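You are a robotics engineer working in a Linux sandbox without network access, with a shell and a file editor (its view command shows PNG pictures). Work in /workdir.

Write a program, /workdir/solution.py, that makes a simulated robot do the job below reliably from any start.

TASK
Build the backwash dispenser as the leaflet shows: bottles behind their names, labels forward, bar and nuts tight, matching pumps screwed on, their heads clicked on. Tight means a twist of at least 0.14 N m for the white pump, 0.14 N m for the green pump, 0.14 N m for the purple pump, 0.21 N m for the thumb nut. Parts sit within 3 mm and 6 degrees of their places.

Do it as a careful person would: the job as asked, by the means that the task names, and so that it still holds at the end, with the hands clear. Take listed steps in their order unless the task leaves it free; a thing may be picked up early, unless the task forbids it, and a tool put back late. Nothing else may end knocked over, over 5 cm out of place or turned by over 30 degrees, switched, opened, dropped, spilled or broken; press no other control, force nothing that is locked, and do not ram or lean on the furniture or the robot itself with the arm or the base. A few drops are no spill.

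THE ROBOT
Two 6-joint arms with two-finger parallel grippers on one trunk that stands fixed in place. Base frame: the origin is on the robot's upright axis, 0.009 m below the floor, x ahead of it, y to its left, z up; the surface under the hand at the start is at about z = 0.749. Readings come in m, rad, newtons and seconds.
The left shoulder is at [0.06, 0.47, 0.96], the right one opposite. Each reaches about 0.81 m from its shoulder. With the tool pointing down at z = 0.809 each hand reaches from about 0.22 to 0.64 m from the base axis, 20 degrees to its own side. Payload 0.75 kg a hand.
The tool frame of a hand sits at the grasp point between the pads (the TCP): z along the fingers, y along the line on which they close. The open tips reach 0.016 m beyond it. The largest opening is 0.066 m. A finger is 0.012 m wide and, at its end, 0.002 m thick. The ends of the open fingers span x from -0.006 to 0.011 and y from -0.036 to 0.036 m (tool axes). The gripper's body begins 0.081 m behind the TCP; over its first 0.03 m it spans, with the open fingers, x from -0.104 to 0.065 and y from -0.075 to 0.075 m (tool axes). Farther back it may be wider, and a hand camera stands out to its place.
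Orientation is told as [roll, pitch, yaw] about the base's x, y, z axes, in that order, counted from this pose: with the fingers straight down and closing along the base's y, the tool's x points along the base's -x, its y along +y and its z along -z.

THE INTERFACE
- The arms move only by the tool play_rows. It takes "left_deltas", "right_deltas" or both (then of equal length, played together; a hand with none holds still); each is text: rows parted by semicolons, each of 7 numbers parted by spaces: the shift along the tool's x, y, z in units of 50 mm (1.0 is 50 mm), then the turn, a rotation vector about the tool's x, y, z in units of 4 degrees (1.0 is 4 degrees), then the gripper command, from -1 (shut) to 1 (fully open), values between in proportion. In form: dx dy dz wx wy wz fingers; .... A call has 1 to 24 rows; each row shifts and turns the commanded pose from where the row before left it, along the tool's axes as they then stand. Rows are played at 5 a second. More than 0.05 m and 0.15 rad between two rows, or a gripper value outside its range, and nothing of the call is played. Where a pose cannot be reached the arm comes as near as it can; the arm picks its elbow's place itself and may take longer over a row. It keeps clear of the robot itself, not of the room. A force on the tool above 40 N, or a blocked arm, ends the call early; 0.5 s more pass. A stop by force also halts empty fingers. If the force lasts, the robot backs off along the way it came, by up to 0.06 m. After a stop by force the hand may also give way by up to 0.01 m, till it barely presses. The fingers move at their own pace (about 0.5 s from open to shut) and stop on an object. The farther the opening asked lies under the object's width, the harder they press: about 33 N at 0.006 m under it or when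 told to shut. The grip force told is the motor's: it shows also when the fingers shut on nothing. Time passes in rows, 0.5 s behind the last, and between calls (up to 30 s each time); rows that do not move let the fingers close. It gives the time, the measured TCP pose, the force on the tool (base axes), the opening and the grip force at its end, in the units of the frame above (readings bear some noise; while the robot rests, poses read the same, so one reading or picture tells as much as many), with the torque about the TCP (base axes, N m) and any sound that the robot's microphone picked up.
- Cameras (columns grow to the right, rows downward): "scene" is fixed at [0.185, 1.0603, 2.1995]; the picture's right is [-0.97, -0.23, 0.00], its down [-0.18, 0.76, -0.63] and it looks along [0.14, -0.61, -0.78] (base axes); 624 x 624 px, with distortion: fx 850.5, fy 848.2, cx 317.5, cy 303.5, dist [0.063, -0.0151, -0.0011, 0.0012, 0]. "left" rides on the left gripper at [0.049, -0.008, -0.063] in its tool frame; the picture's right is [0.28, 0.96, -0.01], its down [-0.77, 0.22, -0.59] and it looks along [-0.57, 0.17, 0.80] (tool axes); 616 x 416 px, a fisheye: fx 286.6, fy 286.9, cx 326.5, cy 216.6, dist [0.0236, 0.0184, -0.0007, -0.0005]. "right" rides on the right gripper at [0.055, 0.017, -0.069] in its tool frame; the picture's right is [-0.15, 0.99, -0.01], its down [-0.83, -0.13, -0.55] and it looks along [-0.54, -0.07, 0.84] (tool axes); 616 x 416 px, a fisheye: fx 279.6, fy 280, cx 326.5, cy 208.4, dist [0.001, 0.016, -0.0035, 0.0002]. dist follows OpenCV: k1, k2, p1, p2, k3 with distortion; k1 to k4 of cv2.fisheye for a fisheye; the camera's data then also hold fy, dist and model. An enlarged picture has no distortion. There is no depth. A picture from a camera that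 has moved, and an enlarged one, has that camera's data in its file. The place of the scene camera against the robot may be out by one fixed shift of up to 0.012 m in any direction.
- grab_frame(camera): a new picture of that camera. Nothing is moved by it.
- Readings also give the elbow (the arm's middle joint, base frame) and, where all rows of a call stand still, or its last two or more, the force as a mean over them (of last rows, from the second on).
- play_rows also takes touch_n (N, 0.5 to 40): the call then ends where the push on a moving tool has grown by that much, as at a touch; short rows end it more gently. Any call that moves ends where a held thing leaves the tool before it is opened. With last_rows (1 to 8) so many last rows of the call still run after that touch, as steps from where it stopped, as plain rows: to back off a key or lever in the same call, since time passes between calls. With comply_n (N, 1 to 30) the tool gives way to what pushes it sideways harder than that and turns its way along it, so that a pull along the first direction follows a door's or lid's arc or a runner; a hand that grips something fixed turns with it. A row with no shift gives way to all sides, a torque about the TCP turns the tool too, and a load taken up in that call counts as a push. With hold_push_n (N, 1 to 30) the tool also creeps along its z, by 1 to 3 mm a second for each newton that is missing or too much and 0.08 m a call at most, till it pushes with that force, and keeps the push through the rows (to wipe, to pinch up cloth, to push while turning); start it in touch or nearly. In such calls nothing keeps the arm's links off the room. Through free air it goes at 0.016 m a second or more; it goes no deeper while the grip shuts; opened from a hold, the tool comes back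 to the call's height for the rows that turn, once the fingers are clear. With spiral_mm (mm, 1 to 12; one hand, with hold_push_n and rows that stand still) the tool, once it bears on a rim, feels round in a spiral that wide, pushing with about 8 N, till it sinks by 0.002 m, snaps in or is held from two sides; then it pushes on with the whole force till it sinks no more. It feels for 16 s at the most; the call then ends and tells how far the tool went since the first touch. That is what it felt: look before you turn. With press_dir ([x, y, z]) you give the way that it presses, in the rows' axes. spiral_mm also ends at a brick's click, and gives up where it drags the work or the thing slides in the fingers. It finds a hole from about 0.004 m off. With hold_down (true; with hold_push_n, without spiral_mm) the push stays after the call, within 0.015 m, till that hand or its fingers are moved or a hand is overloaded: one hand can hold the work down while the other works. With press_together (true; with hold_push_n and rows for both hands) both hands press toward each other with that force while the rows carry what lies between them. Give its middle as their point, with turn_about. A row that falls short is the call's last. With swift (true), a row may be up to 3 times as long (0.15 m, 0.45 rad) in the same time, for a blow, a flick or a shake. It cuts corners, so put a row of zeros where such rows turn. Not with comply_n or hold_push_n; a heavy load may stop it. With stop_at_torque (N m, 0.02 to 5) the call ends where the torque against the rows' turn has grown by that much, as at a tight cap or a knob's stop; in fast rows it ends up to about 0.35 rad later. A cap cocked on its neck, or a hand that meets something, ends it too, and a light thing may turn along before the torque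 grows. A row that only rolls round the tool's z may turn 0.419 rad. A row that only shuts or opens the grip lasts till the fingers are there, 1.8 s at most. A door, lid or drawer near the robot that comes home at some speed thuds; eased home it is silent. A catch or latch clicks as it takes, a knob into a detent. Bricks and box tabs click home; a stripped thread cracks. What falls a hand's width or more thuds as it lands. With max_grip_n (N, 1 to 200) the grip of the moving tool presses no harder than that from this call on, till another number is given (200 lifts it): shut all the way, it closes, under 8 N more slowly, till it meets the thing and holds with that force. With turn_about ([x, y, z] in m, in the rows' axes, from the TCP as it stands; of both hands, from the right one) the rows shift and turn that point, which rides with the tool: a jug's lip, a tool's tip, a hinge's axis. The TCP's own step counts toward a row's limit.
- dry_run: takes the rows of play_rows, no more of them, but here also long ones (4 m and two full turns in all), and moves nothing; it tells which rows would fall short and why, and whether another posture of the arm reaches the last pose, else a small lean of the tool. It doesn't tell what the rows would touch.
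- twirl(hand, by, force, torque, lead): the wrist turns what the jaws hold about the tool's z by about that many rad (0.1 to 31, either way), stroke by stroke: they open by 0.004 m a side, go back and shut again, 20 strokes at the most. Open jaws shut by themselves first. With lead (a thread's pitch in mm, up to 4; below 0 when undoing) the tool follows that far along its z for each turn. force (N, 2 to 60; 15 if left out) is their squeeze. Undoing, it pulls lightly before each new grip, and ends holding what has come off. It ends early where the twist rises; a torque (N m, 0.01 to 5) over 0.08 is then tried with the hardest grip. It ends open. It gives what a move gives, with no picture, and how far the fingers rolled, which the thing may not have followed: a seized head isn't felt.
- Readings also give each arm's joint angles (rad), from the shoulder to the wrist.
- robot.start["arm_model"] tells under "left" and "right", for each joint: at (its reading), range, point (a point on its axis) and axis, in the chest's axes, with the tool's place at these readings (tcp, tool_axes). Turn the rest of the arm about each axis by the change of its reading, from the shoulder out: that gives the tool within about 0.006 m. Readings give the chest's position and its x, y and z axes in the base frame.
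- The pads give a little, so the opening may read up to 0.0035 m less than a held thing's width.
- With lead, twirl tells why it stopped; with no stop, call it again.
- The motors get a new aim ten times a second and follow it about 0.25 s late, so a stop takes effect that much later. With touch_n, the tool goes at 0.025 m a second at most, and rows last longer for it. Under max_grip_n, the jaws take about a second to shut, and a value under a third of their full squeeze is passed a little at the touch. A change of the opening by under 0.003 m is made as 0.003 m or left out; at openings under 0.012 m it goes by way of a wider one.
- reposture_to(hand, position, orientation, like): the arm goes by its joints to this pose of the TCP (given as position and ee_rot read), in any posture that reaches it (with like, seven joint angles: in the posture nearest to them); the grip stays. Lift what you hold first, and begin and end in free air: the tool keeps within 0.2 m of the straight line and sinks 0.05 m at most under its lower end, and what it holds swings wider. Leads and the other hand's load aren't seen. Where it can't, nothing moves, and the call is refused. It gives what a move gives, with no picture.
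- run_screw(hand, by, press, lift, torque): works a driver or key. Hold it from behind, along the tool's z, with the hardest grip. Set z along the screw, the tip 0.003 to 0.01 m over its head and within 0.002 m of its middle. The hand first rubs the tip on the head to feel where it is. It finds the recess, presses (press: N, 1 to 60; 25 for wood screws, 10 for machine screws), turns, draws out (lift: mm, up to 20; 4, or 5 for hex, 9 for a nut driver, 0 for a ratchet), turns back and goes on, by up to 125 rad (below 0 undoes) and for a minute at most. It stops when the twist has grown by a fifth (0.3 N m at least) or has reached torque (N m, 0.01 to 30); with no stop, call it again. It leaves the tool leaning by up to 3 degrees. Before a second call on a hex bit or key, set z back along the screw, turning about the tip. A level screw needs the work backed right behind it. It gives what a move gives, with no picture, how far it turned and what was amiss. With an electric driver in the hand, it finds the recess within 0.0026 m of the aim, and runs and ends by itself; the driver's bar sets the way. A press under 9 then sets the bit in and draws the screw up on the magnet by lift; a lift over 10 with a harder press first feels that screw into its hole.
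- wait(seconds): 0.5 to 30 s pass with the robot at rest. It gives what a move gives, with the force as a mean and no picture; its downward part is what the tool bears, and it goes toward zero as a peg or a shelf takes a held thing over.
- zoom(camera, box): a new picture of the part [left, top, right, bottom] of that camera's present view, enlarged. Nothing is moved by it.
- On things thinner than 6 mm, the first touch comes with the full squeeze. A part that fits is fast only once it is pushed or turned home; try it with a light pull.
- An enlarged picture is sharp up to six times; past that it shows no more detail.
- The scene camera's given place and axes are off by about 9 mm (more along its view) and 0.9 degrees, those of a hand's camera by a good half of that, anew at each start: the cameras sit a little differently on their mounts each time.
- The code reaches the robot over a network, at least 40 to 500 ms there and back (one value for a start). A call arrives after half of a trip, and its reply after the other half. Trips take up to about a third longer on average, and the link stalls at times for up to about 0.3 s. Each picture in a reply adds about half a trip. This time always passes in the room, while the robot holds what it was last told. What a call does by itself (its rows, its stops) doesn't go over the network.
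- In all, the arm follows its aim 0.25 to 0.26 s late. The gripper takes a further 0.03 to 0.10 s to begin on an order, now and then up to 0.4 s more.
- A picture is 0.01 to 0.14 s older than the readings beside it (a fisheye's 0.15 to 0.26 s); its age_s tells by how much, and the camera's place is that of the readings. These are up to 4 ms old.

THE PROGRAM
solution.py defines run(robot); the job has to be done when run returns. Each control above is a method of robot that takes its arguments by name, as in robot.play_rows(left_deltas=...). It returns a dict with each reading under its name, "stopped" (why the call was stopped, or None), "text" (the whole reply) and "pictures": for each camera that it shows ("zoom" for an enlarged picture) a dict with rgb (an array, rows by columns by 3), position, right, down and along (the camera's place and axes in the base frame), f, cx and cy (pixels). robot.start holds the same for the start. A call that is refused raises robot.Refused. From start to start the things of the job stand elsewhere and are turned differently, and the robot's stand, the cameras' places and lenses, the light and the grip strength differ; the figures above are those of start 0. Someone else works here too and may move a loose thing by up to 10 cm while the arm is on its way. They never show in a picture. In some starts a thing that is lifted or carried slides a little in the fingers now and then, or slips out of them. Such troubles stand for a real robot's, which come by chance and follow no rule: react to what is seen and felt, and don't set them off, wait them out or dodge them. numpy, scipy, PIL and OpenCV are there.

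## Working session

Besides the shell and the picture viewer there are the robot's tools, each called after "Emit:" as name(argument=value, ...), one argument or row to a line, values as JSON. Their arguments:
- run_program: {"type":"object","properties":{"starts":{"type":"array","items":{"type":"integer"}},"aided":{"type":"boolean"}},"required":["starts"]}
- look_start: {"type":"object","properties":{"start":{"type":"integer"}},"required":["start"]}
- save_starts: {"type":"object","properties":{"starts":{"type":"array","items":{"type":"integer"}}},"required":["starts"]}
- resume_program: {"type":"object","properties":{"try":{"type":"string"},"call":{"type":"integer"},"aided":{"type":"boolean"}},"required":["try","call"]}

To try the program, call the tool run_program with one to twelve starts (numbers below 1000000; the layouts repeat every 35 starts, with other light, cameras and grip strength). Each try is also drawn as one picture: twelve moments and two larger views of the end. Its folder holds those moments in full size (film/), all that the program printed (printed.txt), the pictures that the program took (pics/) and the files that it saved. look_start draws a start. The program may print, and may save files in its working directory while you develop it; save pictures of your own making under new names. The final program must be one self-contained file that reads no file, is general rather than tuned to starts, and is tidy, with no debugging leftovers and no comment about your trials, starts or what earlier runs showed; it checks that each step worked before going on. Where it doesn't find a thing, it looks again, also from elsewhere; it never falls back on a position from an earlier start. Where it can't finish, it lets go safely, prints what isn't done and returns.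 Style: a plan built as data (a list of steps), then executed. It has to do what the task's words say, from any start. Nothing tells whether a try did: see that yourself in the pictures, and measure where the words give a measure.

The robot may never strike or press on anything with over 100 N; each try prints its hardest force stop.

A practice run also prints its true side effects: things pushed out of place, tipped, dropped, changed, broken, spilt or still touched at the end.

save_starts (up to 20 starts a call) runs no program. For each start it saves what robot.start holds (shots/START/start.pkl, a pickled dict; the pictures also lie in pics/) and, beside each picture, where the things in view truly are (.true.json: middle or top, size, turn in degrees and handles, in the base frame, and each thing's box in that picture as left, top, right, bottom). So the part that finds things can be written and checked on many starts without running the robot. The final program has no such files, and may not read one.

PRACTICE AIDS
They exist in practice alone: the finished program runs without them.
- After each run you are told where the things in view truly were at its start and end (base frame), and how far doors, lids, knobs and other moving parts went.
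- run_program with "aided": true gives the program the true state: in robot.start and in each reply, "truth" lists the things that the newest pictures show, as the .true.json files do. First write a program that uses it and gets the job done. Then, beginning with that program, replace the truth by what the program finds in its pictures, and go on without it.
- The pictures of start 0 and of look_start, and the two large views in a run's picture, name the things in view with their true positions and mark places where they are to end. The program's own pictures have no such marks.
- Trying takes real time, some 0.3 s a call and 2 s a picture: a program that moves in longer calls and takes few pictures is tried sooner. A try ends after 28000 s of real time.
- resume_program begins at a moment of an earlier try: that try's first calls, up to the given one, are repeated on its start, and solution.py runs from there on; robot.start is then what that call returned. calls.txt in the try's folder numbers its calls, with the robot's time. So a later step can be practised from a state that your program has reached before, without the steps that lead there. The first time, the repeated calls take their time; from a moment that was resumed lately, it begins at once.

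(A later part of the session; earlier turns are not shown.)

```bash
cd /workdir && cat src/i_moves.py
```

```text
# ---------------------------------------------------------------- taking and putting

def upright(pose):
    return frame(pose[:3, 3], rot_z(yaw_of(pose)))


def reach_down(arm, goal, mouth=0.012, play=0.0012):
    """From above, bring the open fingers down round a thing. Gives how far short of goal they stay."""
    tips = np.array([PAD, 0, TIP])
    arm.step(backed_off(goal, 0.022))
    return arm.lower(tips, apply(goal, tips), mouth, play, way_out(goal))


def let_go(arm):
    """Open the fingers as wide as they were before, and rise clear."""
    if arm.held:
        arm.held.pose, arm.held = arm.pose @ arm.hold, None
    arm.set_opening(arm.last_opening)
    arm.glide(shifted(arm.pose, UP * (HOVER + 0.005)))


def grasp(arm, thing):
    if abs(arm.set_opening(0) - grip_for(thing).width * thing.size / 1000) > 0.004:
        let_go(arm)
        raise Setback(f"the fingers missed the {thing}", thing)


def off_table(bench, thing, tool):
    """The tool's pose at the thing, raised as far as it takes to keep the finger tips off the table."""
    table = thing.bottom if thing.bottom < bench.height + 0.005 else bench.height
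    return shifted(tool, UP * max(table + 0.0003 - apply(tool, FINGER[:2])[:, 2].min(), 0))


def pick(rig, thing, leg):
    arm = leg.arm
    rig.tried.append(thing.pose @ leg.grip)
    arm.set_opening(opening_for(thing))
    rig.approach(arm, backed_off(thing.pose @ leg.grip, HOVER))
    if not rig.spot(arm, thing, leeway(0.003, 0.001, 0.03)):
        raise Setback(f"the {thing} is not where it was", thing)
    if reach_down(arm, off_table(rig.bench, thing, thing.pose @ leg.grip)) > 0.004:
        let_go(arm)
        raise Setback(f"the fingers don't get round the {thing}", thing)
    grasp(arm, thing)
    if not thing.is_over_seat:
        thing.taken_from = thing.pose
    arm.held, arm.hold, thing.mounted = thing, inverse(arm.pose) @ thing.pose, False
    arm.hold[1, 3] -= apply(arm.hold, leg.grip[2, 3] * UP)[1]  # the fingers centre it
    rig.views = []
    arm.glide(shifted(arm.pose, UP * lift_of(thing)))
    rig.check_hold(arm)


def set_down(rig, arm, goal):
    """Put the held thing down at goal."""
    thing = arm.held
    thing.pose = arm.pose @ arm.hold
    if thing.is_over_seat:
        arm.glide(shifted(arm.pose, UP * lift_of(thing)))
    thing.pose = goal
    rig.travel(arm, arm.drawn_in(shifted(goal @ inverse(arm.hold), UP * (lift_of(thing) + 0.005))))
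    rig.see_hold(arm)
    thing.pose, key = goal, arm.hold[:3, 3]
    tool = off_table(rig.bench, thing, shifted(goal @ inverse(arm.hold), -0.001 * UP))
    arm.glide(shifted(tool, UP * 0.022))
    if arm.lower(key, apply(tool, key), 0.0, 0.003) > 0.009 and goal is not thing.taken_from:
        arm.glide(shifted(arm.pose, UP * HOVER))
        raise Setback(f"something is in the way of the {thing}", rig.bench.base)
    let_go(arm)
    thing.pose = nudged(goal, gap(goal, thing.pose) * [1, 1, 0, 0, 0, 1])
    if not rig.spot(arm, thing, leeway(0.003, 0.001, 0.04)):
        raise Setback(f"the {thing} didn't stay where it was put", thing)


def hover_over_seat(rig, arm, turn):
    """Bring the held thing over its seat, measuring the host from two places and the thing in the fingers."""
    thing, host, bench = arm.held, arm.held.host, rig.bench

    def over(height):
        return shifted(thing.seat @ turn @ inverse(arm.hold), UP * height)

    rig.travel(arm, rig.lookout(arm, over(seat_rise(thing) + 0.015), host))
    first = arm.camera.look_at(host, 0.009)
    if not bench.refit(host, [first], leeway(0.002, 0.001, 0.005)):
        raise Setback(f"the {host} is not where it was", bench.base)
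    rig.check_hold(arm)
    arm.glide(over(seat_rise(thing)))
    arm.glide(over(descent_of(thing).mouth + 0.028))
    second = arm.camera.look_at(host, 0.007)
    bench.refit(host, [first, second], leeway(0.001, 0.0015, 0.005, 0.004 * (host.kind == "bottle")))
    bench.refit(host, [second], leeway(0.0005, 0.0003, 0.002))
    rig.check_hold(arm)


def seat_offset(thing):
    """The twist from the thing's seat to the thing, turns that make no difference left out."""
    period = 2 * np.pi / len(alike_turns(thing))
    yaw = yaw_of(thing.pose) - yaw_of(thing.seat)
    return gap(thing.seat @ frame(axes=rot_z(yaw - wrap(yaw, period) * (period > 1))), thing.pose)


TRIES = [(0, 0), (0, 0), (-1.3, 0), (1.3, 0), (0, 1.3), (0, -1.3), (-2.5, 0), (2.5, 0)]  # mm, tool's x and y


def insert(rig, arm, turn):
    """Lower the held thing into its seat. Where it is held up at the mouth, measure anew and try again."""
    thing, host, (_, mouth, caught, loose) = arm.held, arm.held.host, descent_of(arm.held)
    aim = loose - 0.001
    hover_over_seat(rig, arm, turn)
    for count, offset in enumerate(TRIES):
        seat = shifted(thing.seat @ turn, upright(arm.pose)[:3, :2] @ offset / 1000)
        key, tool = arm.hold[:3, 3], seat @ inverse(arm.hold)
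        arm.step(shifted(tool, UP * (mouth + 0.017)))
        if thing.kind == "bar":  # half a degree would take its ends off the studs
            arm.lower(key, seat[:3, 3] + UP * (mouth + 0.005), 0.0, 0.001)
            roll(arm, -gap(arm.pose, tool)[5])
        height = aim + arm.lower(key, seat[:3, 3] + UP * aim, mouth - aim, 0.0005)
        for _ in range(3):
            if caught < height < mouth + (0.003 if thing.kind == "bar" and count else -0.005):
                height -= arm.feel_down(key)
        if height < caught:
            return let_go(arm)
        arm.glide(shifted(arm.pose, UP * 0.028))
        if abs(height - mouth) < 0.003:  # the touch tells the mouth's height better than the pictures did
            rig.bench.move(host, shifted(host.pose, UP * (height - mouth)))
        rig.spot(arm, host, leeway(0.0012, 0.0001, 0.003))
        rig.check_hold(arm)
    raise Setback(f"the {thing} won't go in", rig.bench.base)


def is_seated(rig, arm, thing, height):
    """Look whether the thing sits squarely in its seat, at most that high over it."""
    if thing.kind not in ("nut", "pump"):  # these hide what they sit on
        rig.spot(arm, thing.host, leeway(0.001, 0.0005, 0.003))
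    if not rig.spot(arm, thing, leeway(0.0012, 0.003, 0.03, 0.02)):
        return False
    off = seat_offset(thing)
    return norm(off[:2]) < 0.006 and off[2] < height and norm(off[3:5]) < (0.2 if thing.kind == "head" else 0.06)


def check_caught(rig, arm, thing):
    if not is_seated(rig, arm, thing, descent_of(thing).loose + 0.005):
        raise Setback(f"the {thing} doesn't sit right", thing)
    thing.mounted = True


def sweep(rig, thing):
    """Push the thing to a better place with the tips of the shut fingers."""
    arm, start, shift = plan_sweep(rig, thing)
    arm.set_opening(0)
    rig.approach(arm, shifted(start, 0.05 * UP))
    if reach_down(arm, start) < 0.004:
        for share in np.linspace(0, 1, 12):
            arm.glide(shifted(start, share * shift))
    arm.glide(shifted(arm.pose, 0.06 * UP - 0.1 * shift))
    arm.set_opening(FULL_OPENING)


def carry(rig, thing, leg):
    """Take the thing to the leg's goal, which is its seat or a place on the table."""
    if not np.isfinite(leg.cost):
        sweep(rig, thing)
        raise Setback(f"no grip got at the {thing} where it was", thing)
    turn = inverse(thing.seat) @ leg.goal
    pick(rig, thing, leg)
    if norm(turn[:3, 3]) < 0.001:
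        insert(rig, leg.arm, turn)
        check_caught(rig, leg.arm, thing)
    else:
        set_down(rig, leg.arm, leg.goal)


def stand_up(rig, thing):
    for _ in range(5):
        carry(rig, thing, righting_leg(rig, thing))
        if not thing.has_fallen:
            return
    raise Failed(f"the {thing} won't stand up")


def carry_in(rig, thing):
    """Take the thing to its seat, by way of a place on the table where one grip doesn't serve."""
    can_stand = thing.kind != "pump"
    for detours in range(5):
        if thing.mounted:
            return
        leg = direct_leg(rig, thing, thing.seat)
        if can_stand and leg.cost > 2:
            detour = staging_leg(rig, thing, thing.seat)
            leg = detour if detour.cost + 1.5 + 2 * detours < leg.cost else leg
        elif not np.isfinite(leg.cost):
            break
        carry(rig, thing, leg)
    if not thing.mounted:
        raise Failed(f"no grip takes the {thing} to its seat")


# ---------------------------------------------------------------- screwing, pressing, towing

STROKE = 4.75  # rad
THREADS = {"nut": 26.0, "pump": 8.5}  # rad: a thing that has turned this far before it is tight hasn't jammed
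WRIST_FRICTION = 0.06  # N m


def plumb_grip(arm, point, roll):
    """The tool upright with its tips round point, the wrist rolled that far from its middle."""
    return tool_pose(point + UP * TIP, arm.outward(point) - roll)


def roll(arm, angle, pace=0.3, **options):
    count = int(abs(angle) / pace) + 1
    return arm.play([frame(axes=rot_z(angle / count))] * count, **options)


def twist_up(arm, torque):
    """Turn on in small steps until the wrist feels the torque or the fingers slip. Gives the most that it felt."""
    felt, most = [0.0], 0.0
    while most < torque and felt[-1] > most - 0.1 and len(felt) < 13 and roll(arm, 0.03):
        felt.append(arm.reply[arm.hand + "_wrist_torque"][2] - WRIST_FRICTION)
        most = max(most, np.mean(felt[-2:]))
    return most


def is_home(rig, arm, thing, slack):
    """Look from two sides, by rolling the upright hand, whether the thing is right down in its seat."""
    views = [arm.camera.look_at(thing, 0.02)]
    roll(arm, 1.6 * np.sign(SIDE[arm.hand] * arm.q[5]), 0.41)
    views.append(arm.camera.look_at(thing, 0.02))
    if thing.kind != "pump":
        rig.bench.refit(thing.host, views, leeway(0.0015, 0.0005, 0.003))
    thing.pose = shifted(thing.pose, -0.7 * seat_offset(thing)[:3])
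    return rig.bench.make_out(thing, views, leeway(0.002, 0.0025, 0.03, 0.02)) and seat_offset(thing)[2] < slack


def screw_down(rig, thing, torque):
    """Turn the thing clockwise, stroke by stroke, until it is down and takes the torque."""
    arm, opening = rig.nearest_arm(thing.place), opening_for(thing)
    arm.set_opening(opening)
    rig.approach(arm, plumb_grip(arm, thing.place + UP * HOVER, -2.75))
    check_caught(rig, arm, thing)
    tips, low = np.array([0, 0, TIP]), np.append(thing.place[:2], thing.seat[2, 3] + 0.0035)
    arm.step(plumb_grip(arm, low + UP * 0.025, -2.75))
    arm.lower(tips, low + UP * 0.002, 0.012, 0.001)
    reserves = iter((0.06, 0.05, 0.03))  # where the fingers slip early, they get a few more tries at a good reserve
    for _ in range(20):
        grasp(arm, thing)
        thing.engaged, wrist = True, arm.q[5]
        stopped = not roll(arm, STROKE, 0.2, stop_at_torque=0.12)
        tight = stopped and twist_up(arm, torque + 0.06) >= torque + next(reserves, 0)
        thing.turned += abs(arm.q[5] - wrist)
        if tight:
            break
        arm.set_opening(opening)
        roll(arm, -wrap(yaw_of(plumb_grip(arm, low, -2.75)) - yaw_of(arm.pose) - 3) - 3, 0.41)
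        for _ in range(4):
            off = low - apply(arm.pose, tips)
            if norm(off * [1, 1, 0.35]) > 0.0008:
                arm.nudge(tips, 0.8 * off)
    let_go(arm)
    rig.spot_base(arm)
    if not (tight and is_home(rig, arm, thing, 0.007 if thing.turned > THREADS[thing.kind] else 0.003)):
        raise Setback(f"the {thing} isn't screwed down", thing)
    thing.pose = shifted(thing.pose, -seat_offset(thing)[2] * UP)


def across_spout(arm, head, height):
    """The tool upright with its tips that high over the head's foot, a finger on either side of the spout."""
    wrist_roll = wrap(arm.outward(head.place) - yaw_of(head.pose) - np.pi / 2, np.pi)
    return plumb_grip(arm, head.place + UP * height, wrist_roll)


def press_home(rig, head):
    """Press on the head with the finger tips until it has snapped down."""
    arm, tips = rig.nearest_arm(head.place), np.array([PAD, 0, TIP])
    rig.approach(arm, across_spout(arm, head, HOVER + 0.01))
    check_caught(rig, arm, head)
    top = head.at(0, 0, 21)[:3, 3]
    arm.set_opening(0.013)
    arm.lower(tips, top, 0.0, 0.0008)
    for _ in range(25):
        if not arm.nudge(tips, np.append(0.6 * (top - apply(arm.pose, tips))[:2], -0.004)) or arm.force[2] > 30:
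            break
    arm.glide(across_spout(arm, head, 0.055))
    arm.glide(across_spout(arm, head, 0.04))
    arm.set_opening(opening_for(head))
    if not is_home(rig, arm, head, 0.0018):
        raise Setback(f"the {head} isn't clicked on")
    head.engaged = True


def aim_spout(rig, head):
    """Turn the head on its stem until its spout points forward."""
    arm = rig.nearest_arm(head.place)
    for count in range(4):
        rig.approach(arm, across_spout(arm, head, HOVER + 0.01))
        check_caught(rig, arm, head)
        if abs(seat_offset(head)[5]) < 0.045 + 0.01 * count:
            return
        reach_down(arm, across_spout(arm, head, 0.009), play=0.0005)
        grasp(arm, head)
        goal = yaw_of(arm.pose) - seat_offset(head)[5]
        for _ in range(8):
            if abs(left := wrap(yaw_of(arm.pose) - goal)) > 0.01:
                roll(arm, left)
        let_go(arm)
        head.pose = frame(head.place, head.seat[:3, :3])
    raise Setback(f"the {head} won't point forward")


def tow(rig, pull):
    """Draw the base along by one of its posts."""
    bench, base = rig.bench, rig.bench.base
    posts = base.outer([[-POST / 1000, 0, 0.09], [POST / 1000, 0, 0.09]])
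    shift = np.append(pull.goal - pull.start, 0)
    grips = ATTITUDES @ frame([-PAD, 0, 0.012])
    way = np.array([frame(posts[pull.end] + offset) for offset in
                    (0.07 * UP, *np.linspace(0, shift, 5), shift + 0.07 * UP)])[:, None, None] @ grips
    room = clearance(way, hand_balls(0.04), bench.but(base, *bench.riders(base)), bench.height).min(0)
    outward = np.array([heading(yaw) for yaw in YAWS]) @ unit(shift)
    costs = np.array([arm.strain(way[1:-1]).max(0) for arm in rig.arms]) + 100 * np.maximum(0.02 - room, 0)
    costs += (LEANS ** 2 + 20 * np.maximum(LEANS - 0.7, 0))[:, None]
    costs += 12 * outward ** 2 + 20 * np.maximum(outward - 0.1, 0)
    if not np.isfinite(costs.min()):
        raise Setback("no grip serves to draw the base")
    hand, lean, yaw = np.unravel_index(costs.argmin(), costs.shape)
    arm, post = rig.arms[hand], base.inner(posts[pull.end])
    arm.set_opening(0.04)
    rig.travel(arm, arm.drawn_in(way[0, lean, yaw]))
    if not rig.spot(arm, base, leeway(0.003, 0.001, 0.01)):
        raise Setback("the base is not where it was", base)
    grip = frame(base.outer(post)) @ grips[lean, yaw]
    arm.glide(shifted(grip, UP * 0.03))
    reach_down(arm, grip)
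    if arm.set_opening(0) < 0.008:
        raise Setback("the fingers missed the post", base)
    start = arm.pose
    for _ in range(int(norm(shift) / 0.008) + 10):
        left = gap(arm.pose, shifted(start, shift))
        if arm.width < 0.004 or norm(left[:2]) < 0.003:
            break
        stride = np.clip((37 - norm(arm.force)) / 1600, 0, min(0.02, norm(left[:2])))
        lift = np.clip((arm.force[2] + 8) / 2000, -0.003, 0.008 + left[2])  # the base jams if it is pressed down
        arm.slide(np.append(stride * unit(left[:2]), lift), pace=0.006)
    moved = gap(start, arm.pose)[None, :2]
    bench.move(base, base_between(base, towed(posts[None, :, :2], np.array([pull.end]), moved)[0, -1]).pose)
    arm.set_opening(0.04)
    arm.glide(arm.drawn_in(shifted(arm.pose, UP * 0.085)))
    if not rig.spot_base(arm):
        raise Setback("the base didn't follow the pull", base)
```

```bash
cd /workdir && cat lg; cat dev/log.py | sed -n 1,195p
```

```text
#!/bin/bash
# lg run start from to [grep]
awk -F/ -v a=$3 -v b=$4 '$1>=a && $1<=b' /workdir/runs/$1_start$2/log.txt | grep -v 'stops so far[^|]*$' | sed -E 's/ +/ /g; s/\[ /[/g; s/ \]/]/g; s/stops so far[^|]*\| //; s/; the commanded.*//; s/^([0-9]+)\/[0-9]+/\1/' | grep -E "${5:-.}" | cut -c1-${W:-190} | head -${N:-40}


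# ======================= dev only
import pickle,os,re,time,glob,traceback
np.set_printoptions(precision=1,suppress=True,linewidth=220)
LOG=open('log.txt','w',buffering=1); G=dict(n=0,t=0,pic=0,rig=None,truth={},im=0,trace=None)
def log(*a): print('%d/%.0f'%(G['n'],G['t']),*a,file=LOG)
def print(*a,_p=print,**k): _p(*(a if k else [str(a)[:110]]),**k) if k or not str(a[0]).startswith('While') else None
def start_no(): return int(re.search(r'start(\d+)',os.getcwd()).group(1))
def txt(r): return ' | '.join(l for l in r['text'].split('\n') if l and not re.match(r'(left|right)[_ ]|chest|t:|stops so far',l))
LAST={}; TRAIL=[]
def watch():
    TRAIL.append((G['n'],G['truth']))
    for t in G['truth']:
        n=t['name']; c=np.array(t['centre'])
        if n=='thumb nut':
            L=LAST.setdefault(n,[])
            if not any(norm(c-x)<.005 for x in L):
                if len(L)>=2 and G.get('busy')!='nut': log('   MOVED nut',c*1e3,t['tilt'])
                L.append(c)
            continue
        b=G.get('busy','?').split()
        if n in LAST and norm(c-LAST[n][0])>.005 and not(b[0] in n and n.endswith(b[-1])): log('   MOVED',n,(c-LAST[n][0])*1e3,'yaw',t['yaw']-LAST[n][1],'tilt',t['tilt'],'since',LAST[n][2])
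        LAST[n]=c,t['yaw'],G['n']
class Spy:
    def __init__(s,r): s.r=r; s.start=r.start
    def __getattr__(s,k):
        f=getattr(s.r,k)
        if k=='Refused': return f
        def g(**kw):
            G['n']+=1; r=f(**kw); G['t']=r.get('t',G['t'])
            if k in('play_rows','wait') and txt(r): log('   !!',txt(r)[:230])
            if 'truth' in r: T=r['truth']; G['truth']=T['things'] if isinstance(T,dict) else T
            if 'truth' in r and k=='zoom': watch()
            return r
        return g
def tr(thing):
    c=[t for t in G['truth'] if (thing.colour or '') in t['name'] and t['name'].endswith(thing.kind)]
    if not c or thing.pose is None: return ''
    t=min(c,key=lambda t:norm(np.array(t['centre'])-thing.place)); return 'T%s y%d t%d'%(np.int_(np.array(t['centre'])*1e3),t['yaw'],t['tilt'])
def ps(P): return '%s y%.1f t%.1f'%(P[:3,3]*1e3,np.degrees(yaw_of(P)),np.degrees(tilt_of(P)))
def overlay(v,thing,others,size=420):
    im=np.ascontiguousarray((255*(v.rgb[...,::-1]/255.)**.8).astype(np.uint8)); k=size/im.shape[0]; im=cv2.resize(im,None,fx=k,fy=k,interpolation=cv2.INTER_AREA)
    for x in (outline(thing,v,others)[0]+.5)*k-.5: cv2.circle(im,tuple((x*16).astype(int)),18,(0,0,255),-1,cv2.LINE_AA,4)
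    return im
_fit=fit
def fit(thing,views,spread,others=()):
    s=_fit(thing,views,spread,others); G.get('fits') is None or G['fits'].append((s,thing,others)); return s
def patch(o,name):
    old=getattr(o,name) if o else globals()[name]
    def deco(f):
        w=lambda *a,**k:f(old,*a,**k)
        setattr(o,name,w) if o else globals().__setitem__(name,w)
    return deco
@patch(Bench,'refit')
def _(old,self,thing,views,spread,*a,**k):
    P=thing.pose; G['fits']=F=[]; ok=old(self,thing,views,spread,*a,**k); j=int(np.argmax([f[0]+.015*(f is F[0]) for f in F])); s,t,others=F[j]; G['im']+=1; G['fits']=None
    log('  fit#%d'%G['im'],thing,'%.2f'%s+(' ALT%d(%.2f)'%(j,F[0][0]) if j else ''),'' if ok else 'NO',gap(P,t.pose)*1e3,ps(t.pose),tr(thing))
    try: cv2.imwrite('f%03d.jpg'%G['im'],np.hstack([overlay(v,t,others) for v in views[:3]]))
    except Exception as e: log('overlay',e)
    return ok
@patch(Arm,'nudge')
def _(old,self,key,shift,*a,**k):
    r=old(self,key,shift,*a,**k)
    if G['trace'] is not None: e=(apply(self.pose,key)-G['target'])*1e3; G['trace'].append('%.1f/%.1f'%(norm(e[:2]),e[2]))
    return r
@patch(Arm,'lower')
def _(old,self,key,target,mouth,*a,**k):
    e=(apply(self.pose,key)-target)*1e3; G['trace']=['%.1f/%.1f'%(norm(e[:2]),e[2])]; G['target']=target
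    try: return old(self,key,target,mouth,*a,**k)
    finally: log('  lower m%.1f'%(mouth*1e3),*G['trace'],'F',self.force); G['trace']=None
@patch(Rig,'route')
def _(old,self,arm,goal):
    r=old(self,arm,goal)
    if G.get('routes'): log('  route',arm.hand,*[np.int_(arm.pose_at(q)[:3,3]*1e3) for q in r])
    return r
@patch(Rig,'survey')
def _(old,self,*parts):
    G['fresh']=1; log(' look_for',*map(str,parts)); P={t:t.pose for t in self.bench.parts}
    try: return old(self,*parts)
    finally:
        for t in self.bench.parts:
            if t.pose is not None and t.kind!='stud' and (P[t] is None or np.abs(P[t]-t.pose)[:3,3].max()>.003): log('   found',t,ps(t.pose),'s%.3f'%t.size)
@patch(None,'pick')
def _(old,rig,thing,leg):
    G['busy']='?'; T=thing.pose@leg.grip; log(' pick',thing,leg.arm.hand,'lean %.1f cost %.1f'%(np.pi-tilt_of(T),leg.cost),'r %.2f->%.2f'%(leg.arm.distance(thing.place),leg.arm.distance(leg.goal[:3,3])),'to',ps(leg.goal)); return old(rig,thing,leg)
@patch(None,'grasp')
def _(old,arm,thing):
    G['busy']=str(thing)
    try: return old(arm,thing)
    finally: log('  grasp w%.1f g%.0f'%(arm.width*1e3,arm.reply[arm.hand+'_grasp_force']),arm.pose[:3,3]*1e3,tr(thing))
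@patch(None,'is_seated')
def _(old,rig,arm,thing,*a):
    r=old(rig,arm,thing,*a); log('  seated',thing,r,seat_offset(thing)*1e3); return r
@patch(None,'roll')
def _(old,arm,angle,*a,**k):
    q=arm.q[5]; r=old(arm,angle,*a,**k); m=arm.reply[arm.hand+'_wrist_torque'][2]
    if arm.held: log('  yawfix %.1f'%(angle*1e3))
    if angle>1: log('  roll %.2f M%.2f'%(abs(arm.q[5]-q),m),arm.pose[:3,3]*1e3)
    G.setdefault('felt',[]).append(m); return r
@patch(None,'twist_up')
def _(old,*a):
    G['felt']=[]; r=old(*a); log('  twist',*G['felt']); return r
@patch(None,'plan_sweep')
def _(old,rig,thing):
    dump([],'sw',part=rig.bench.parts.index(thing)); r=old(rig,thing); G['busy']=str(thing); log(' SWEEP',thing,r[0].hand,r[1][:3,3]*1e3,r[2]*1e3); return r
@patch(None,'read_label')
def _(old,rig,b):
    n=len(rig.views); old(rig,b); log('  label',b,len(rig.views)-n,*['%.2f'%lettering(b,k,rig.views,rig.bench.but(b)) for k in range(4)])
@patch(None,'lettering')
def _(old,b,side,views,others):
    r=old(b,side,views,others)
    if b.mounted: log('  front',b,'%.2f'%r); cv2.imwrite('front%d.jpg'%G['n'],cv2.resize(views[0].rgb[...,::-1],(200,200)))
    return r
@patch(None,'tow')
def _(old,rig,pull): G['busy']='base'; log(' tow',pull.end,pull.start*1e3,pull.goal*1e3); return old(rig,pull)
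@patch(None,'colours_of_names')
def _(old,base,side,view,things):
    views=[view]; r=old(base,side,view,things); log('  names',side,['%.2f'%np.median(greenness(p,view,things)) for p in name_plates(base,side)],r)
    im=views[-1].rgb[...,::-1].copy()
    for x in views[-1].project(name_plates(base,side).reshape(-1,3)): cv2.circle(im,tuple(x.astype(int)),1,(0,0,255),-1)
    cv2.imwrite('names%d.jpg'%side,im); return r
RAW=[]
@patch(Arm,'lead_after')
def _(old,self,asked,moved): RAW.append((G['n'],self.hand=='left',*self.q,*asked,*moved,*self.force)); return old(self,asked,moved)
@patch(Arm,'slide')
def _(old,self,shift,pace=.003,**k):
    P=self.pose; r=old(self,shift,pace,**k)
    if pace>.005 and self.fingers<-.9 and not self.held: log('   pull',shift*1e3,gap(P,self.pose)[:3]*1e3,'F',self.force,'w%.1f'%(self.width*1e3))
    return r
@patch(None,'is_home')
def _(old,rig,arm,thing,*a):
    r=old(rig,arm,thing,*a); log('  home',thing,r,seat_offset(thing)*1e3); return r
@patch(None,'recover')
def _(old,rig):
    try: return old(rig)
    except Exception as e: log('EXC in recover',type(e).__name__,e); raise
def state(rig,k=0):
    B=rig.bench
    return dict(k=k,n=G['n'],arms=[(a.errors,a.told_mount,a.lead,a.fingers) for a in rig.arms],scene=rig.scene.errors,B=(B.height,B.size,B.edges),missing=[B.parts.index(t) for t in B.missing],
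      fix={n:(t.pose,t.size,t.shape.__dict__) for n,t in B.fixtures.items()},parts=[{**t.__dict__,'shape':None,'host':t.host and B.parts.index(t.host)} for t in B.parts])
def checkpoint(rig,k): pickle.dump(state(rig,k),open('/workdir/cache/ck/%d_%.1f.pkl'%(start_no(),G['t']),'wb'))
@patch(Bench,'search_at')
def _(old,B,part,views,place,hints):
    dump(views,'at',part=B.parts.index(part),place=place); t0=time.process_time(); s,t=old(B,part,views,place,hints); t.colour=part.colour; G['im']+=1
    log('  search#%d'%G['im'],part,place*1e3,'v%d %.2f'%(len(views),s),ps(t.pose),tr(t),'%.0fs'%(time.process_time()-t0))
    cv2.imwrite('f%03d.jpg'%G['im'],np.hstack([overlay(v,t,B.things) for v in views[-4:]])); return s,t
@patch(Bench,'confirm')
def _(old,B,views,*a):
    if B.is_known: dump(views,'sv')
    return old(B,views,*a)
@patch(None,'righting_leg')
def _(old,rig,thing): dump([],'rl',part=rig.bench.parts.index(thing)); return old(rig,thing)
def dump(views,tag,**extra):
        T={}
        for k,tr_ in TRAIL[-max(len(views),1):]:
            for x in tr_: T[x['name'],tuple(np.round(x['centre'],2))*('nut' in x['name'])]=x
        V=[dict(jpg=cv2.imencode('.jpg',v.rgb,[1,98])[1],**{k:x for k,x in v.__dict__.items() if k in('f','centre','pose','tool','opening','blinds')}) for v in views]
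        pickle.dump({**state(G['rig']),'views':V,'truth':list(T.values()),**extra},open('/workdir/cache/rc/%s_%d_%s.pkl'%(os.getcwd().split('/')[-1].replace('start',''),G['n'],tag),'wb'))
@patch(Rig,'__init__')
def _(old,rig,robot):
    old(rig,robot); G['rig']=rig; D=G.get('ck')
    if D:
        B=rig.bench
        for a,x in zip(rig.arms,D['arms']): a.errors,a.told_mount,a.lead,a.fingers=x
        rig.scene.errors=D['scene']; B.height,B.size,B.edges=D['B']; B.missing=[]
        for n,(P,s,d) in D['fix'].items(): sh=Shape(); sh.__dict__.update(d); B.fixtures[n]=Thing(n,P,s,sh)
        for t,d in zip(B.parts,D['parts']): t.__dict__.update({**d,'shape':t.shape,'host':None if d['host'] is None else B.parts[d['host']]})
def judge(robot):
    T=robot.grab_frame(camera='scene').get('truth')
    if not T: return
    T=G['truth']; b=[t for t in T if t['name']=='dispenser base'][0]; s=b['size'][0]/.31; B=frame(b['centre'][:2]+[b['foot_top_z'][0]],rot_z(np.radians(b['yaw'])))
    for t in sorted(T,key=lambda t:t['name'].split()[-1]):
        k=t['name'].split()[-1]; top={'bottle':130,'bar':109,'nut':122.7,'pump':151.2,'head':163.7}.get(k)
        if top: p=apply(inverse(B),t['centre'][:2]+[t['foot_top_z'][1]])*1e3/s; log('J',t['name'],p-[0,0,top],'%d'%wrap(t['yaw']-b['yaw'],360),t['tilt'])
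_run=run
def run(robot):
    robot=Spy(robot); k0=0; G['t']=robot.start['t']
    if robot.start['t']>1:
        f=min(glob.glob('/workdir/cache/ck/%d_*.pkl'%start_no()),key=lambda f:abs(float(f.split('_')[-1][:-4])-robot.start['t']))
        G['ck']=pickle.load(open(f,'rb')); k0=G['ck']['k']; G['n']=G['ck']['n']; log('resume',f)
        robot.start={**robot.start,**robot.wait(seconds=.5)}
        robot.start['pictures']={c:robot.grab_frame(camera=c)['pictures'][c] for c in HANDS+('scene',)}
    def wrapped(k,st):
        def f(rig,*a):
            if k<k0 or k>=G.get('stop',99): return
            if k and not any(x.held for x in rig.arms) and not rig.bench.missing: checkpoint(rig,k)
            log('STEP',k,st.text,'cpu%.0f'%time.process_time())
            try: return st.action(rig,*a)
            except Exception as e: log('EXC',type(e).__name__,e); raise
        return st._replace(action=f)
    PLAN[:]=[wrapped(k,st) for k,st in enumerate(PLAN)]
    try: _run(robot)
    except Exception: log(traceback.format_exc()); print(traceback.format_exc()[-300:])
    judge(robot); np.save('raw.npy',np.array(RAW)); pickle.dump(TRAIL,open('trail.pkl','wb'))
```

```bash
cd /workdir; N=70 W=210 ./lg 054 118 480 727; ls runs/054_start118 | head -20
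```

```text
501 lower m26.1 0.6/31.1 0.3/29.3 0.8/29.5 0.0/28.2 0.6/28.3 0.9/28.3 0.1/27.7 0.3/26.9 1.3/28.0 0.5/27.9 0.8/26.5 0.5/26.3 0.5/25.7 0.2/24.6 0.5/23.0 0.3/20.8 0.5/17.2 0.1/14.3 0.6/11.5 0.5/8.4 0.2/8.3 0.9/8.7
502 !! the left tool went since the first touch: [-0.0009, 0.002, 0.0004]
503 !! the left tool went since the first touch: [-0.0001, -0.001, -0.0004]
504 !! the left tool went since the first touch: [0.0004, -0.0004, 0.0]
506 fit#48 base 0.80 [-0.5 -0. -0. 0. 0. 2.2] [348.1 -26.5 746.8] y-94.2 t0.0 T[351 -24 804] y-94 t0
507 fit#49 bar 0.81 ALT8(0.78) [0. 0.2 -7.6 109.9 -0.5 0.1] [346.6 -25.9 854.5] y86.9 t5.3 T[349 -24 859] y-93 t5
527 lower m0.0 5.9/11.1 4.3/8.7 3.0/6.7 2.4/4.2 2.1/4.2 1.7/4.2 1.3/3.8 1.3/3.8 0.8/3.8 0.6/6.1 1.2/5.5 1.3/4.1 1.4/2.4 1.4/2.3 1.4/1.9 1.2/1.8 1.3/1.7 1.3/1.5 1.4/0.6 1.6/0.4 F [0.7 -5. 2.7]
528 yawfix -19.9
540 lower m26.1 1.5/31.0 1.6/30.5 1.3/28.8 1.2/26.9 1.2/27.0 1.3/25.8 0.7/25.7 1.2/23.4 0.7/22.6 0.3/20.0 0.8/16.8 0.8/15.1 0.8/15.2 F [-0.9 5. 12.9]
541 !! the left tool went since the first touch: [-0.0004, 0.0006, -0.0064] | stopped in row 4 (left hand): it sank and bears again, or is held from two sides
543 !! the left tool went since the first touch: [0.0005, 0.0018, 0.0003]
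544 !! the left tool went since the first touch: [-0.009, 0.0011, 0.0012]
546 MOVED dispenser base [-6. 4. 3.] yaw 1.0 tilt 5 since 507
546 MOVED white shampoo bottle [-7. 6. 2.] yaw 1.0 tilt 5 since 507
546 MOVED green conditioner bottle [-7. 5. 2.] yaw 1.0 tilt 5 since 507
546 MOVED purple toner bottle [-7. 4. 2.] yaw 0.0 tilt 5 since 507
546 fit#50 base 0.40 NO [-1.6 2.5 -0. 0. 0. 1.7] [346.5 -24. 746.8] y-94.1 t0.0 T[345 -20 807] y-93 t5
547 fit#51 bar 0.70 ALT8(0.66) [0. -0.6 -6.5 100.4 -5. 9.4] [336.9 -20.7 856.9] y86.6 t3.0 T[340 -19 860] y-93 t4
556 lower m0.0 5.1/8.3 1.5/8.2 0.2/6.9 0.6/5.6 0.3/4.2 0.5/3.8 0.6/2.9 0.8/2.0 0.6/0.2 F [0.7 -2.2 5.]
557 yawfix -15.0
565 lower m26.1 0.8/30.0 0.9/29.4 1.0/29.4 0.5/29.3 1.5/28.7 1.1/28.7 1.7/27.8 0.5/27.7 0.9/27.8 F [4.5 -3.8 10.3]
566 !! the left tool went since the first touch: [0.0002, 0.0019, -0.0061]
567 !! the left tool went since the first touch: [0.0003, 0.0032, -0.0132] | stopped in row 4 (left hand): it sank and bears again, or is held from two sides
569 !! the left tool went since the first touch: [-0.0069, 0.0018, 0.0006]
571 MOVED dispenser base [4. 1. -3.] yaw 0.0 tilt 0 since 547
571 MOVED green conditioner bottle [5. 1. -2.] yaw 0.0 tilt 1 since 547
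571 MOVED purple toner bottle [5. 0. -2.] yaw 0.0 tilt 0 since 547
571 fit#52 base 0.26 NO [-0.8 1.2 -0. 0. 0. 0.7] [347.3 -25.3 746.7] y-94.1 t0.0 T[349 -19 804] y-93 t0
572 fit#53 bar 0.88 ALT7(0.81) [-1.8 2. 10.3 -113.9 9.3 -25.5] [333.6 -17.9 870.2] y80.4 t11.4 T[336 -15 874] y-99 t11
578 lower m0.0 3.7/9.4 0.8/6.6 0.8/5.0 0.7/3.4 0.5/0.6 0.7/-0.3 F [-7.3 7.7 -0.9]
579 yawfix 11.8
588 lower m26.1 0.7/30.7 1.1/30.0 0.5/29.7 0.1/29.2 0.3/27.9 0.6/26.9 1.0/25.4 0.1/25.0 0.9/25.3 1.5/25.3 F [5.3 -4.7 12.]
589 !! the left tool went since the first touch: [0.0037, 0.0025, -0.0017]
590 !! the left tool went since the first touch: [0.0013, -0.0054, -0.0013]
591 !! the left tool went since the first touch: [-0.0058, 0.0037, -0.0147] | stopped in row 4 (left hand): the held thing left the tool
596 fit#54 base 0.61 [-2.5 2.7 -0.6 0. 0. 0.] [345.6 -23.9 746.2] y-94.2 t0.0 T[349 -19 804] y-93 t0
597 fit#55 bar 0.40 NO [2.1 -1.3 -1.3 67.8 -2.3 11.2] [353.5 -27.3 847.] y89.1 t5.0 T[367 -22 862] y-92 t90
597 seated bar False [5.8 -2.1 6.1 19.2 8.3 45.2]
597 EXC Setback the bar doesn't sit right
605 look_for
634 fit#56 base 0.59 [0.7 2.2 1.3 0. 0. -2.1] [346.3 -21.7 747.5] y-94.3 t0.0 T[349 -19 804] y-93 t0
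634 fit#57 nut 0.74 [0.3 0.7 -0.8 0. 0. -0.] [470.8 -174.3 747.7] y-7.9 t0.0 T[475 -171 754] y-102 t0
634 fit#58 nut 0.53 [0. 0.4 -0. 0. 0. -0.] [361.8 -322.9 747.2] y-0.0 t0.0 T[367 -320 754] y-101 t0
634 fit#59 white pump 0.64 [-0.1 0.5 0.2 0. 0. -0.] [622.3 -334.6 840.7] y-0.0 t0.0 T[628 -330 818] y-129 t0
634 fit#60 green pump 0.60 [0. -0.1 -0. 0. 0. -0.] [610. -278.1 840.5] y0.0 t0.0 T[615 -274 818] y105 t0
634 fit#61 purple pump 0.70 [-0. 0.5 0.2 0. 0. 0.] [634.5 -390.7 840.6] y0.0 t0.0 T[641 -386 818] y-29 t0
634 fit#62 white head 0.88 [-0. -0. -0. 0. 0. -1.7] [499.8 -321.1 747.3] y-128.4 t0.0 T[497 -312 757] y-128 t0
634 fit#63 green head 0.69 [-0.2 -0.5 -0.3 0. 0. -9.3] [430.6 -302.6 746.9] y130.0 t0.0 T[444 -293 757] y129 t0
634 fit#64 purple head 0.79 [0.2 -0.1 0.1 0. 0. 2.3] [338.6 -394.5 747.4] y-9.1 t0.0 T[343 -403 757] y-8 t0
698 search#65 bar [358.6 -185.4 756.] v18 -0.28 [371.5 -171.2 769.9] y-90.6 t81.1 T[367 -22 862] y-92 t90 6s
726 EXC in recover Failed the bar is nowhere to be seen
727 J locking bar [2.2 19.4 34.7] 1 90
727 J white shampoo bottle [-74.2 1.5 -0.2] -1 0
727 J green conditioner bottle [1.1 -1. -0.2] 0 0
727 J purple toner bottle [75.3 -1.4 -0.2] 0 0
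727 J white pump head [305.6 175. -143.3] -35 0
727 J green pump head [288.2 117.1 -143.3] -138 0
727 J purple pump head [411.7 15.1 -143.3] 85 0
727 J thumb nut [155.7 143.5 -108.8] -9 0
727 J thumb nut [321.4 36.2 -108.8] -8 0
727 J white pump [317.5 316.3 -17.1] -36 0
727 J green pump [258.2 299.3 -17.1] -162 0
727 J purple pump [376.7 333.4 -17.1] 64 0
calls.txt
f001.jpg
f002.jpg
f003.jpg
f004.jpg
f005.jpg
f006.jpg
f007.jpg
f008.jpg
f009.jpg
f010.jpg
f011.jpg
f012.jpg
f013.jpg
f014.jpg
f015.jpg
f016.jpg
f017.jpg
f018.jpg
f019.jpg
```

```bash
cd /workdir && grep ' J ' runs/054_start125/log.txt; cat runs/054_start125/printed.txt | head; ls runs/054_start125/*.json runs/054_start125/*.txt 2>/dev/null
```

```text
1653/2349 J locking bar [-1.1  1.   0.3] 0 0
1653/2349 J white shampoo bottle [-74.4   0.6   0.6] 0 0
1653/2349 J green conditioner bottle [0.  0.  0.6] 0 0
1653/2349 J purple toner bottle [74.4 -0.6  0.6] -2 0
1653/2349 J white pump head [-75.1 -10.1   0.9] -1 0
1653/2349 J green pump head [  0.4 -11.7   0.9] 0 0
1653/2349 J purple pump head [ 74.8 -11.2   1.9] -1 3
1653/2349 J thumb nut [-138.1    0.5    0.5] -23 0
1653/2349 J thumb nut [138.1  -0.5   0.5] -101 0
1653/2349 J white pump [-74.4   0.6   0.6] -65 0
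1653/2349 J green pump [0.  0.  0.6] 7 0
1653/2349 J purple pump [74.4 -0.6  0.6] -88 0
runs/054_start125/calls.txt
runs/054_start125/log.txt
runs/054_start125/printed.txt
```

```bash
cd /workdir && N=60 W=230 ./lg 054 125 1480 1653 | grep -v ' J '
```

```text
1482 fit#174 green pump 0.72 [-1.1 5.9 2.9 0. 0. 0.] [321. -37.1 846.3] y87.5 t0.0 T[321 -38 819] y95 t0
1483 fit#175 green head 0.88 [-0.1 0. 0. -1.5 -1.9 0.7] [324. -3.2 917.5] y87.9 t1.0 T[334 -3 925] y88 t0
1487 fit#176 green pump 0.67 [0. -0.3 -0.3 0. 0. -0.] [321. -37.3 846.] y87.5 t0.0 T[321 -38 819] y95 t0
1487 fit#177 green pump 0.72 [-0.2 -0.1 0.2 0. 0. 0.] [320.9 -37.4 846.1] y87.5 t0.0 T[321 -38 819] y95 t0
1488 fit#178 green head 0.84 [-0. -0. -0.1 -0.5 -5.2 2.] [321.8 -36.5 908.1] y87.8 t0.5 T[332 -37 915] y87 t1
1500 lower m4.8 0.9/25.1 1.2/18.7 0.2/14.1 0.2/10.7 0.2/8.1 0.3/6.8 0.3/5.3 0.2/3.9 0.2/3.4 0.2/2.0 0.3/2.0 0.5/1.0 F [3.6 1.2 12.5]
1504 fit#179 green pump 0.73 [-0.1 -0.3 0.1 0. 0. 0.] [320.8 -37.7 846.3] y87.5 t0.0 T[321 -38 819] y95 t0
1505 fit#180 green head 0.88 [-0. -0.7 -0.4 8.6 27.1 -6.3] [321.3 -37.8 874.2] y87.0 t1.7 T[332 -38 882] y87 t2
1505 fit#181 green head 0.89 [-0.1 -0. -0. 0.8 6.3 -0.6] [321.3 -37.8 874.2] y87.0 t2.0 T[332 -38 882] y87 t2
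1505 seated green head True [0.5 -0.2 4.1 21.5 28.5 -8.3]
1508 fit#182 green pump 0.76 [-0.1 0.1 -0. 0. 0. 0.] [320.7 -37.6 846.2] y87.5 t0.0 T[321 -38 819] y95 t0
1509 fit#183 green head 0.89 [0.2 -0. -0.2 1.8 -2.5 -0.4] [321.4 -37.7 873.9] y86.9 t2.0 T[332 -38 882] y87 t2
1509 fit#184 green head 0.89 [0. 0. -0. 0.6 -0.6 0.] [321.4 -37.7 873.9] y86.9 t2.0 T[332 -38 882] y87 t2
1509 seated green head True [0.7 -0.2 3.9 23.9 25.4 -8.6]
1518 lower m0.0 3.5/24.0 1.3/16.1 0.4/10.7 0.4/7.5 0.1/4.3 0.5/2.0 0.6/1.4 0.5/1.1 0.6/0.8 F [1. 3.8 11.1]
1521 !! heard: snap
1532 fit#185 green pump 0.66 [0.2 -0.1 -0.2 0. 0. 0.] [320.9 -37.7 846.] y87.5 t0.0 T[321 -38 819] y95 t0
1532 fit#186 green head 0.71 [0. 0. -1.6 -17.8 -38.6 24.5] [321.2 -37.7 869.3] y88.4 t0.8 T[332 -38 877] y88 t0
1532 fit#187 green head 0.73 [0.1 -0.1 -0.2 -8.4 -11.4 0.5] [321.3 -37.8 869.1] y88.4 t1.4 T[332 -38 877] y88 t0
1532 home green head True [0.4 -0.1 -0.6 -2.5 -24.4 16.7]
1535 fit#188 green pump 0.78 [-0.4 0.1 -0.3 0. 0. 0.] [320.5 -37.6 845.7] y87.5 t0.0 T[321 -38 819] y95 t0
1536 fit#189 green head 0.88 [0.5 0.2 -0.5 5.7 20.2 -14.8] [321.3 -37.6 868.3] y87.6 t0.3 T[332 -38 877] y88 t0
1536 fit#190 green head 0.88 [-0. 0. -0.1 1.9 6. -0.8] [321.3 -37.6 868.2] y87.5 t0.3 T[332 -38 877] y88 t0
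1536 seated green head True [0.8 0.1 -1.2 5.1 1.8 1.]
1536 STEP 15 click the purple head on cpu142
1536 pick purple head right lean 0.2 cost 1.7 r 0.40->0.57 to [323.6 32.1 867.5] y87.5 t0.0
1542 fit#191 purple head 0.83 [0.4 -0.1 -0.9 0. 0. -8.2] [388.7 -249.8 733.5] y-67.6 t0.0 T[379 -254 742] y-68 t0
1542 fit#192 purple head 0.83 [0. -0.1 -0.1 0. 0. -1.6] [388.7 -249.8 733.4] y-67.7 t0.0 T[379 -254 742] y-68 t0
1553 lower m12.0 0.3/21.6 0.9/18.5 0.4/15.9 1.0/14.3 0.6/13.0 0.8/11.3 1.5/10.4 0.4/8.5 0.9/5.2 1.1/2.4 0.9/-0.6 F [0. 1.5 3.6]
1554 grasp w20.4 g34 [389.3 -251.4 753.7] T[379 -255 742] y-69 t0
1557 fit#193 purple head 0.86 ALT7(0.84) [0.3 -0.4 1.1 -17.1 -56.1 20.8] [389.2 -250.2 765.7] y-66.7 t3.4 T[380 -254 774] y-69 t0
1562 fit#194 purple pump 0.71 [-0.1 0.2 1.9 0. 0. -0.] [323.5 32.3 845.7] y87.5 t0.0 T[324 32 819] y0 t0
1563 fit#195 purple head 0.88 ALT8(0.84) [0.4 -0.5 0.3 -53.5 -41. -63.3] [299.9 -0.2 921.] y83.9 t3.7 T[310 -1 928] y88 t1
1567 fit#196 purple pump 0.70 [0. 0.2 -0.1 0. 0. -0.] [323.5 32.6 845.6] y87.5 t0.0 T[324 32 819] y0 t0
1567 fit#197 purple pump 0.74 [0.1 0. 0.2 0. 0. 0.] [323.6 32.6 845.8] y87.5 t0.0 T[324 32 819] y0 t0
1568 fit#198 purple head 0.87 ALT8(0.86) [0.2 -0.5 0. -36.9 -33.2 -40.8] [322.4 31.1 904.8] y85.3 t3.0 T[333 31 912] y90 t1
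1582 lower m4.8 1.4/20.7 0.9/13.6 0.9/10.0 0.5/8.4 0.2/6.9 0.3/5.5 0.3/4.7 0.6/4.1 0.3/4.0 0.3/3.6 0.2/3.3 0.4/3.1 0.5/3.0 0.4/2.9 F [9. 13.7 3.6]
1586 fit#199 purple pump 0.63 [-0.7 0.3 0.4 0. 0. 0.] [322.8 32.9 846.2] y87.5 t0.0 T[323 33 819] y2 t0
1587 fit#200 purple head 0.82 [-1. 0.5 -1.6 -8.8 -26. 19.1] [322.7 33.4 874.5] y88.7 t1.9 T[334 33 883] y92 t5
1587 fit#201 purple head 0.83 [0. -0. -0. 5.9 -8.3 2.2] [322.7 33.4 874.5] y88.8 t2.4 T[334 33 883] y92 t5
1587 seated purple head True [-0.1 0.5 4.5 16.7 -39. 24.]
1593 fit#202 purple pump 0.68 [1. -1.4 0. 0. 0. 0.] [323.9 31.5 846.2] y87.5 t0.0 T[323 33 819] y2 t0
1594 fit#203 purple head 0.78 [0.9 0.2 0.1 18.8 18.3 47.2] [324.7 32.3 874.6] y91.5 t2.4 T[334 33 883] y92 t5
1594 fit#204 purple head 0.81 [-0.1 0.1 -0. 8.1 7.3 1.9] [324.6 32.4 874.6] y91.6 t2.7 T[334 33 883] y92 t5
1594 seated purple head True [0.7 0.9 4.6 45.1 -13.5 72.4]
1609 lower m0.0 5.8/18.2 1.6/12.0 0.5/9.5 0.5/5.2 0.1/5.2 0.6/4.3 0.8/3.4 0.6/1.2 1.3/1.3 0.8/1.3 0.7/1.4 0.8/1.2 0.8/0.9 0.7/0.7 0.7/0.6 F [5.6 -10.7 8.]
1614 !! heard: snap
1623 roll 1.59 M0.03 [323.8 33.5 927.9]
1624 fit#205 purple pump 0.69 [-0.5 1. -0.2 0. 0. -0.] [323.4 32.5 846.] y87.5 t0.0 T[324 32 819] y1 t0
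1624 fit#206 purple head 0.71 [-0.1 0.2 -1.1 -38.4 -32.5 -1.5] [323.5 32.9 870.] y91.6 t2.6 T[334 33 877] y92 t3
1624 fit#207 purple head 0.78 [0.2 -0.5 -0.1 -32.6 -7.8 -3.3] [323.7 32.4 869.9] y91.4 t3.3 T[334 33 877] y92 t3
1624 home purple head True [0.4 -0. 0.2 -27.4 -51.2 69.3]
1627 fit#208 purple pump 0.67 [-0.2 -0.1 -0.3 0. 0. 0.] [323.2 32.3 845.7] y87.5 t0.0 T[324 32 819] y1 t0
1628 fit#209 purple head 0.88 [0.8 0.1 -1.1 -22. -1.7 -1.2] [324.3 32.4 868.6] y91.3 t4.1 T[334 33 877] y92 t3
1628 fit#210 purple head 0.89 [0.1 -0.1 -0.1 -6.9 -0.8 -1.2] [324.4 32.3 868.5] y91.2 t4.4 T[334 33 877] y92 t3
1628 seated purple head True [1.3 -0. -1. -56.4 -52.7 67.7]
1640 lower m12.0 1.2/21.0 0.5/18.0 0.4/15.7 0.6/14.2 0.1/13.6 0.6/11.7 0.8/10.6 0.4/9.2 0.1/8.5 0.4/4.7 0.4/2.7 0.1/-0.6 F [1.1 -2.6 2.7]
1641 grasp w21.7 g33 [324.5 32.4 892.8] T[334 33 877] y92 t3
1649 fit#211 purple pump 0.72 [0.1 0.3 -0.2 0. 0. 0.] [323.2 32.6 845.5] y87.5 t0.0 T[324 32 819] y0 t0
1650 fit#212 purple head 0.83 [-0.1 -0.2 -0.3 -27.3 -10.1 2.5] [324.4 32.4 868.] y87.6 t1.7 T[334 32 877] y87 t3
```

```bash
cd /workdir && N=40 W=260 ./lg 054 118 440 502
```

```text
443 fit#41 bar 0.89 [-0.5 0.3 0.2 0. 0. 0.1] [528.2 290.5 758.7] y119.0 t0.0 T[528 295 762] y-60 t0
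454 lower m12.0 1.2/22.8 0.7/18.7 0.4/15.8 0.3/13.8 0.4/12.7 0.7/12.0 0.5/11.0 1.7/8.0 0.3/5.5 0.6/2.1 0.6/-0.5 F [3.2 -0.7 2.8]
455 grasp w38.1 g33 [494.8 349.9 771.1] T[528 294 763] y-60 t0
458 fit#42 bar 0.89 [0. 0. 0.4 -2.4 1.4 2.8] [528.1 290.2 789.5] y119.1 t0.0 T[528 294 793] y-60 t0
462 fit#43 base 0.69 [-0.1 0.5 0.1 0. 0. 0.4] [348.5 -26.3 746.9] y-94.4 t0.0 T[352 -24 804] y-94 t0
463 fit#44 bar 0.82 [0.1 -0.2 0. 0.9 1.9 -0.9] [234.2 52.8 903.5] y85.9 t0.5 T[236 54 907] y-94 t1
470 fit#45 base 0.70 [0.1 -0.1 -0.1 0. 0. 0.3] [348.6 -26.4 746.8] y-94.3 t0.0 T[352 -24 804] y-94 t0
470 fit#46 base 0.78 [0.1 -0.1 -0. 0. 0. 1.1] [348.7 -26.5 746.8] y-94.3 t0.0 T[352 -24 804] y-94 t0
471 fit#47 bar 0.87 [-0.2 0.4 -3.9 54.3 -3.5 -1.3] [348. -26.9 889.9] y85.5 t3.2 T[351 -25 894] y-94 t3
478 lower m0.0 1.9/10.0 0.2/7.8 0.7/6.2 1.1/5.4 0.9/2.3 0.7/1.3 0.6/-0.0 F [4.6 -3. 2.3]
479 yawfix -4.5
501 lower m26.1 0.6/31.1 0.3/29.3 0.8/29.5 0.0/28.2 0.6/28.3 0.9/28.3 0.1/27.7 0.3/26.9 1.3/28.0 0.5/27.9 0.8/26.5 0.5/26.3 0.5/25.7 0.2/24.6 0.5/23.0 0.3/20.8 0.5/17.2 0.1/14.3 0.6/11.5 0.5/8.4 0.2/8.3 0.9/8.7 1.3/8.6 F [-0.4 -0.1 15.]
502 !! the left tool went since the first touch: [-0.0009, 0.002, 0.0004]
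```

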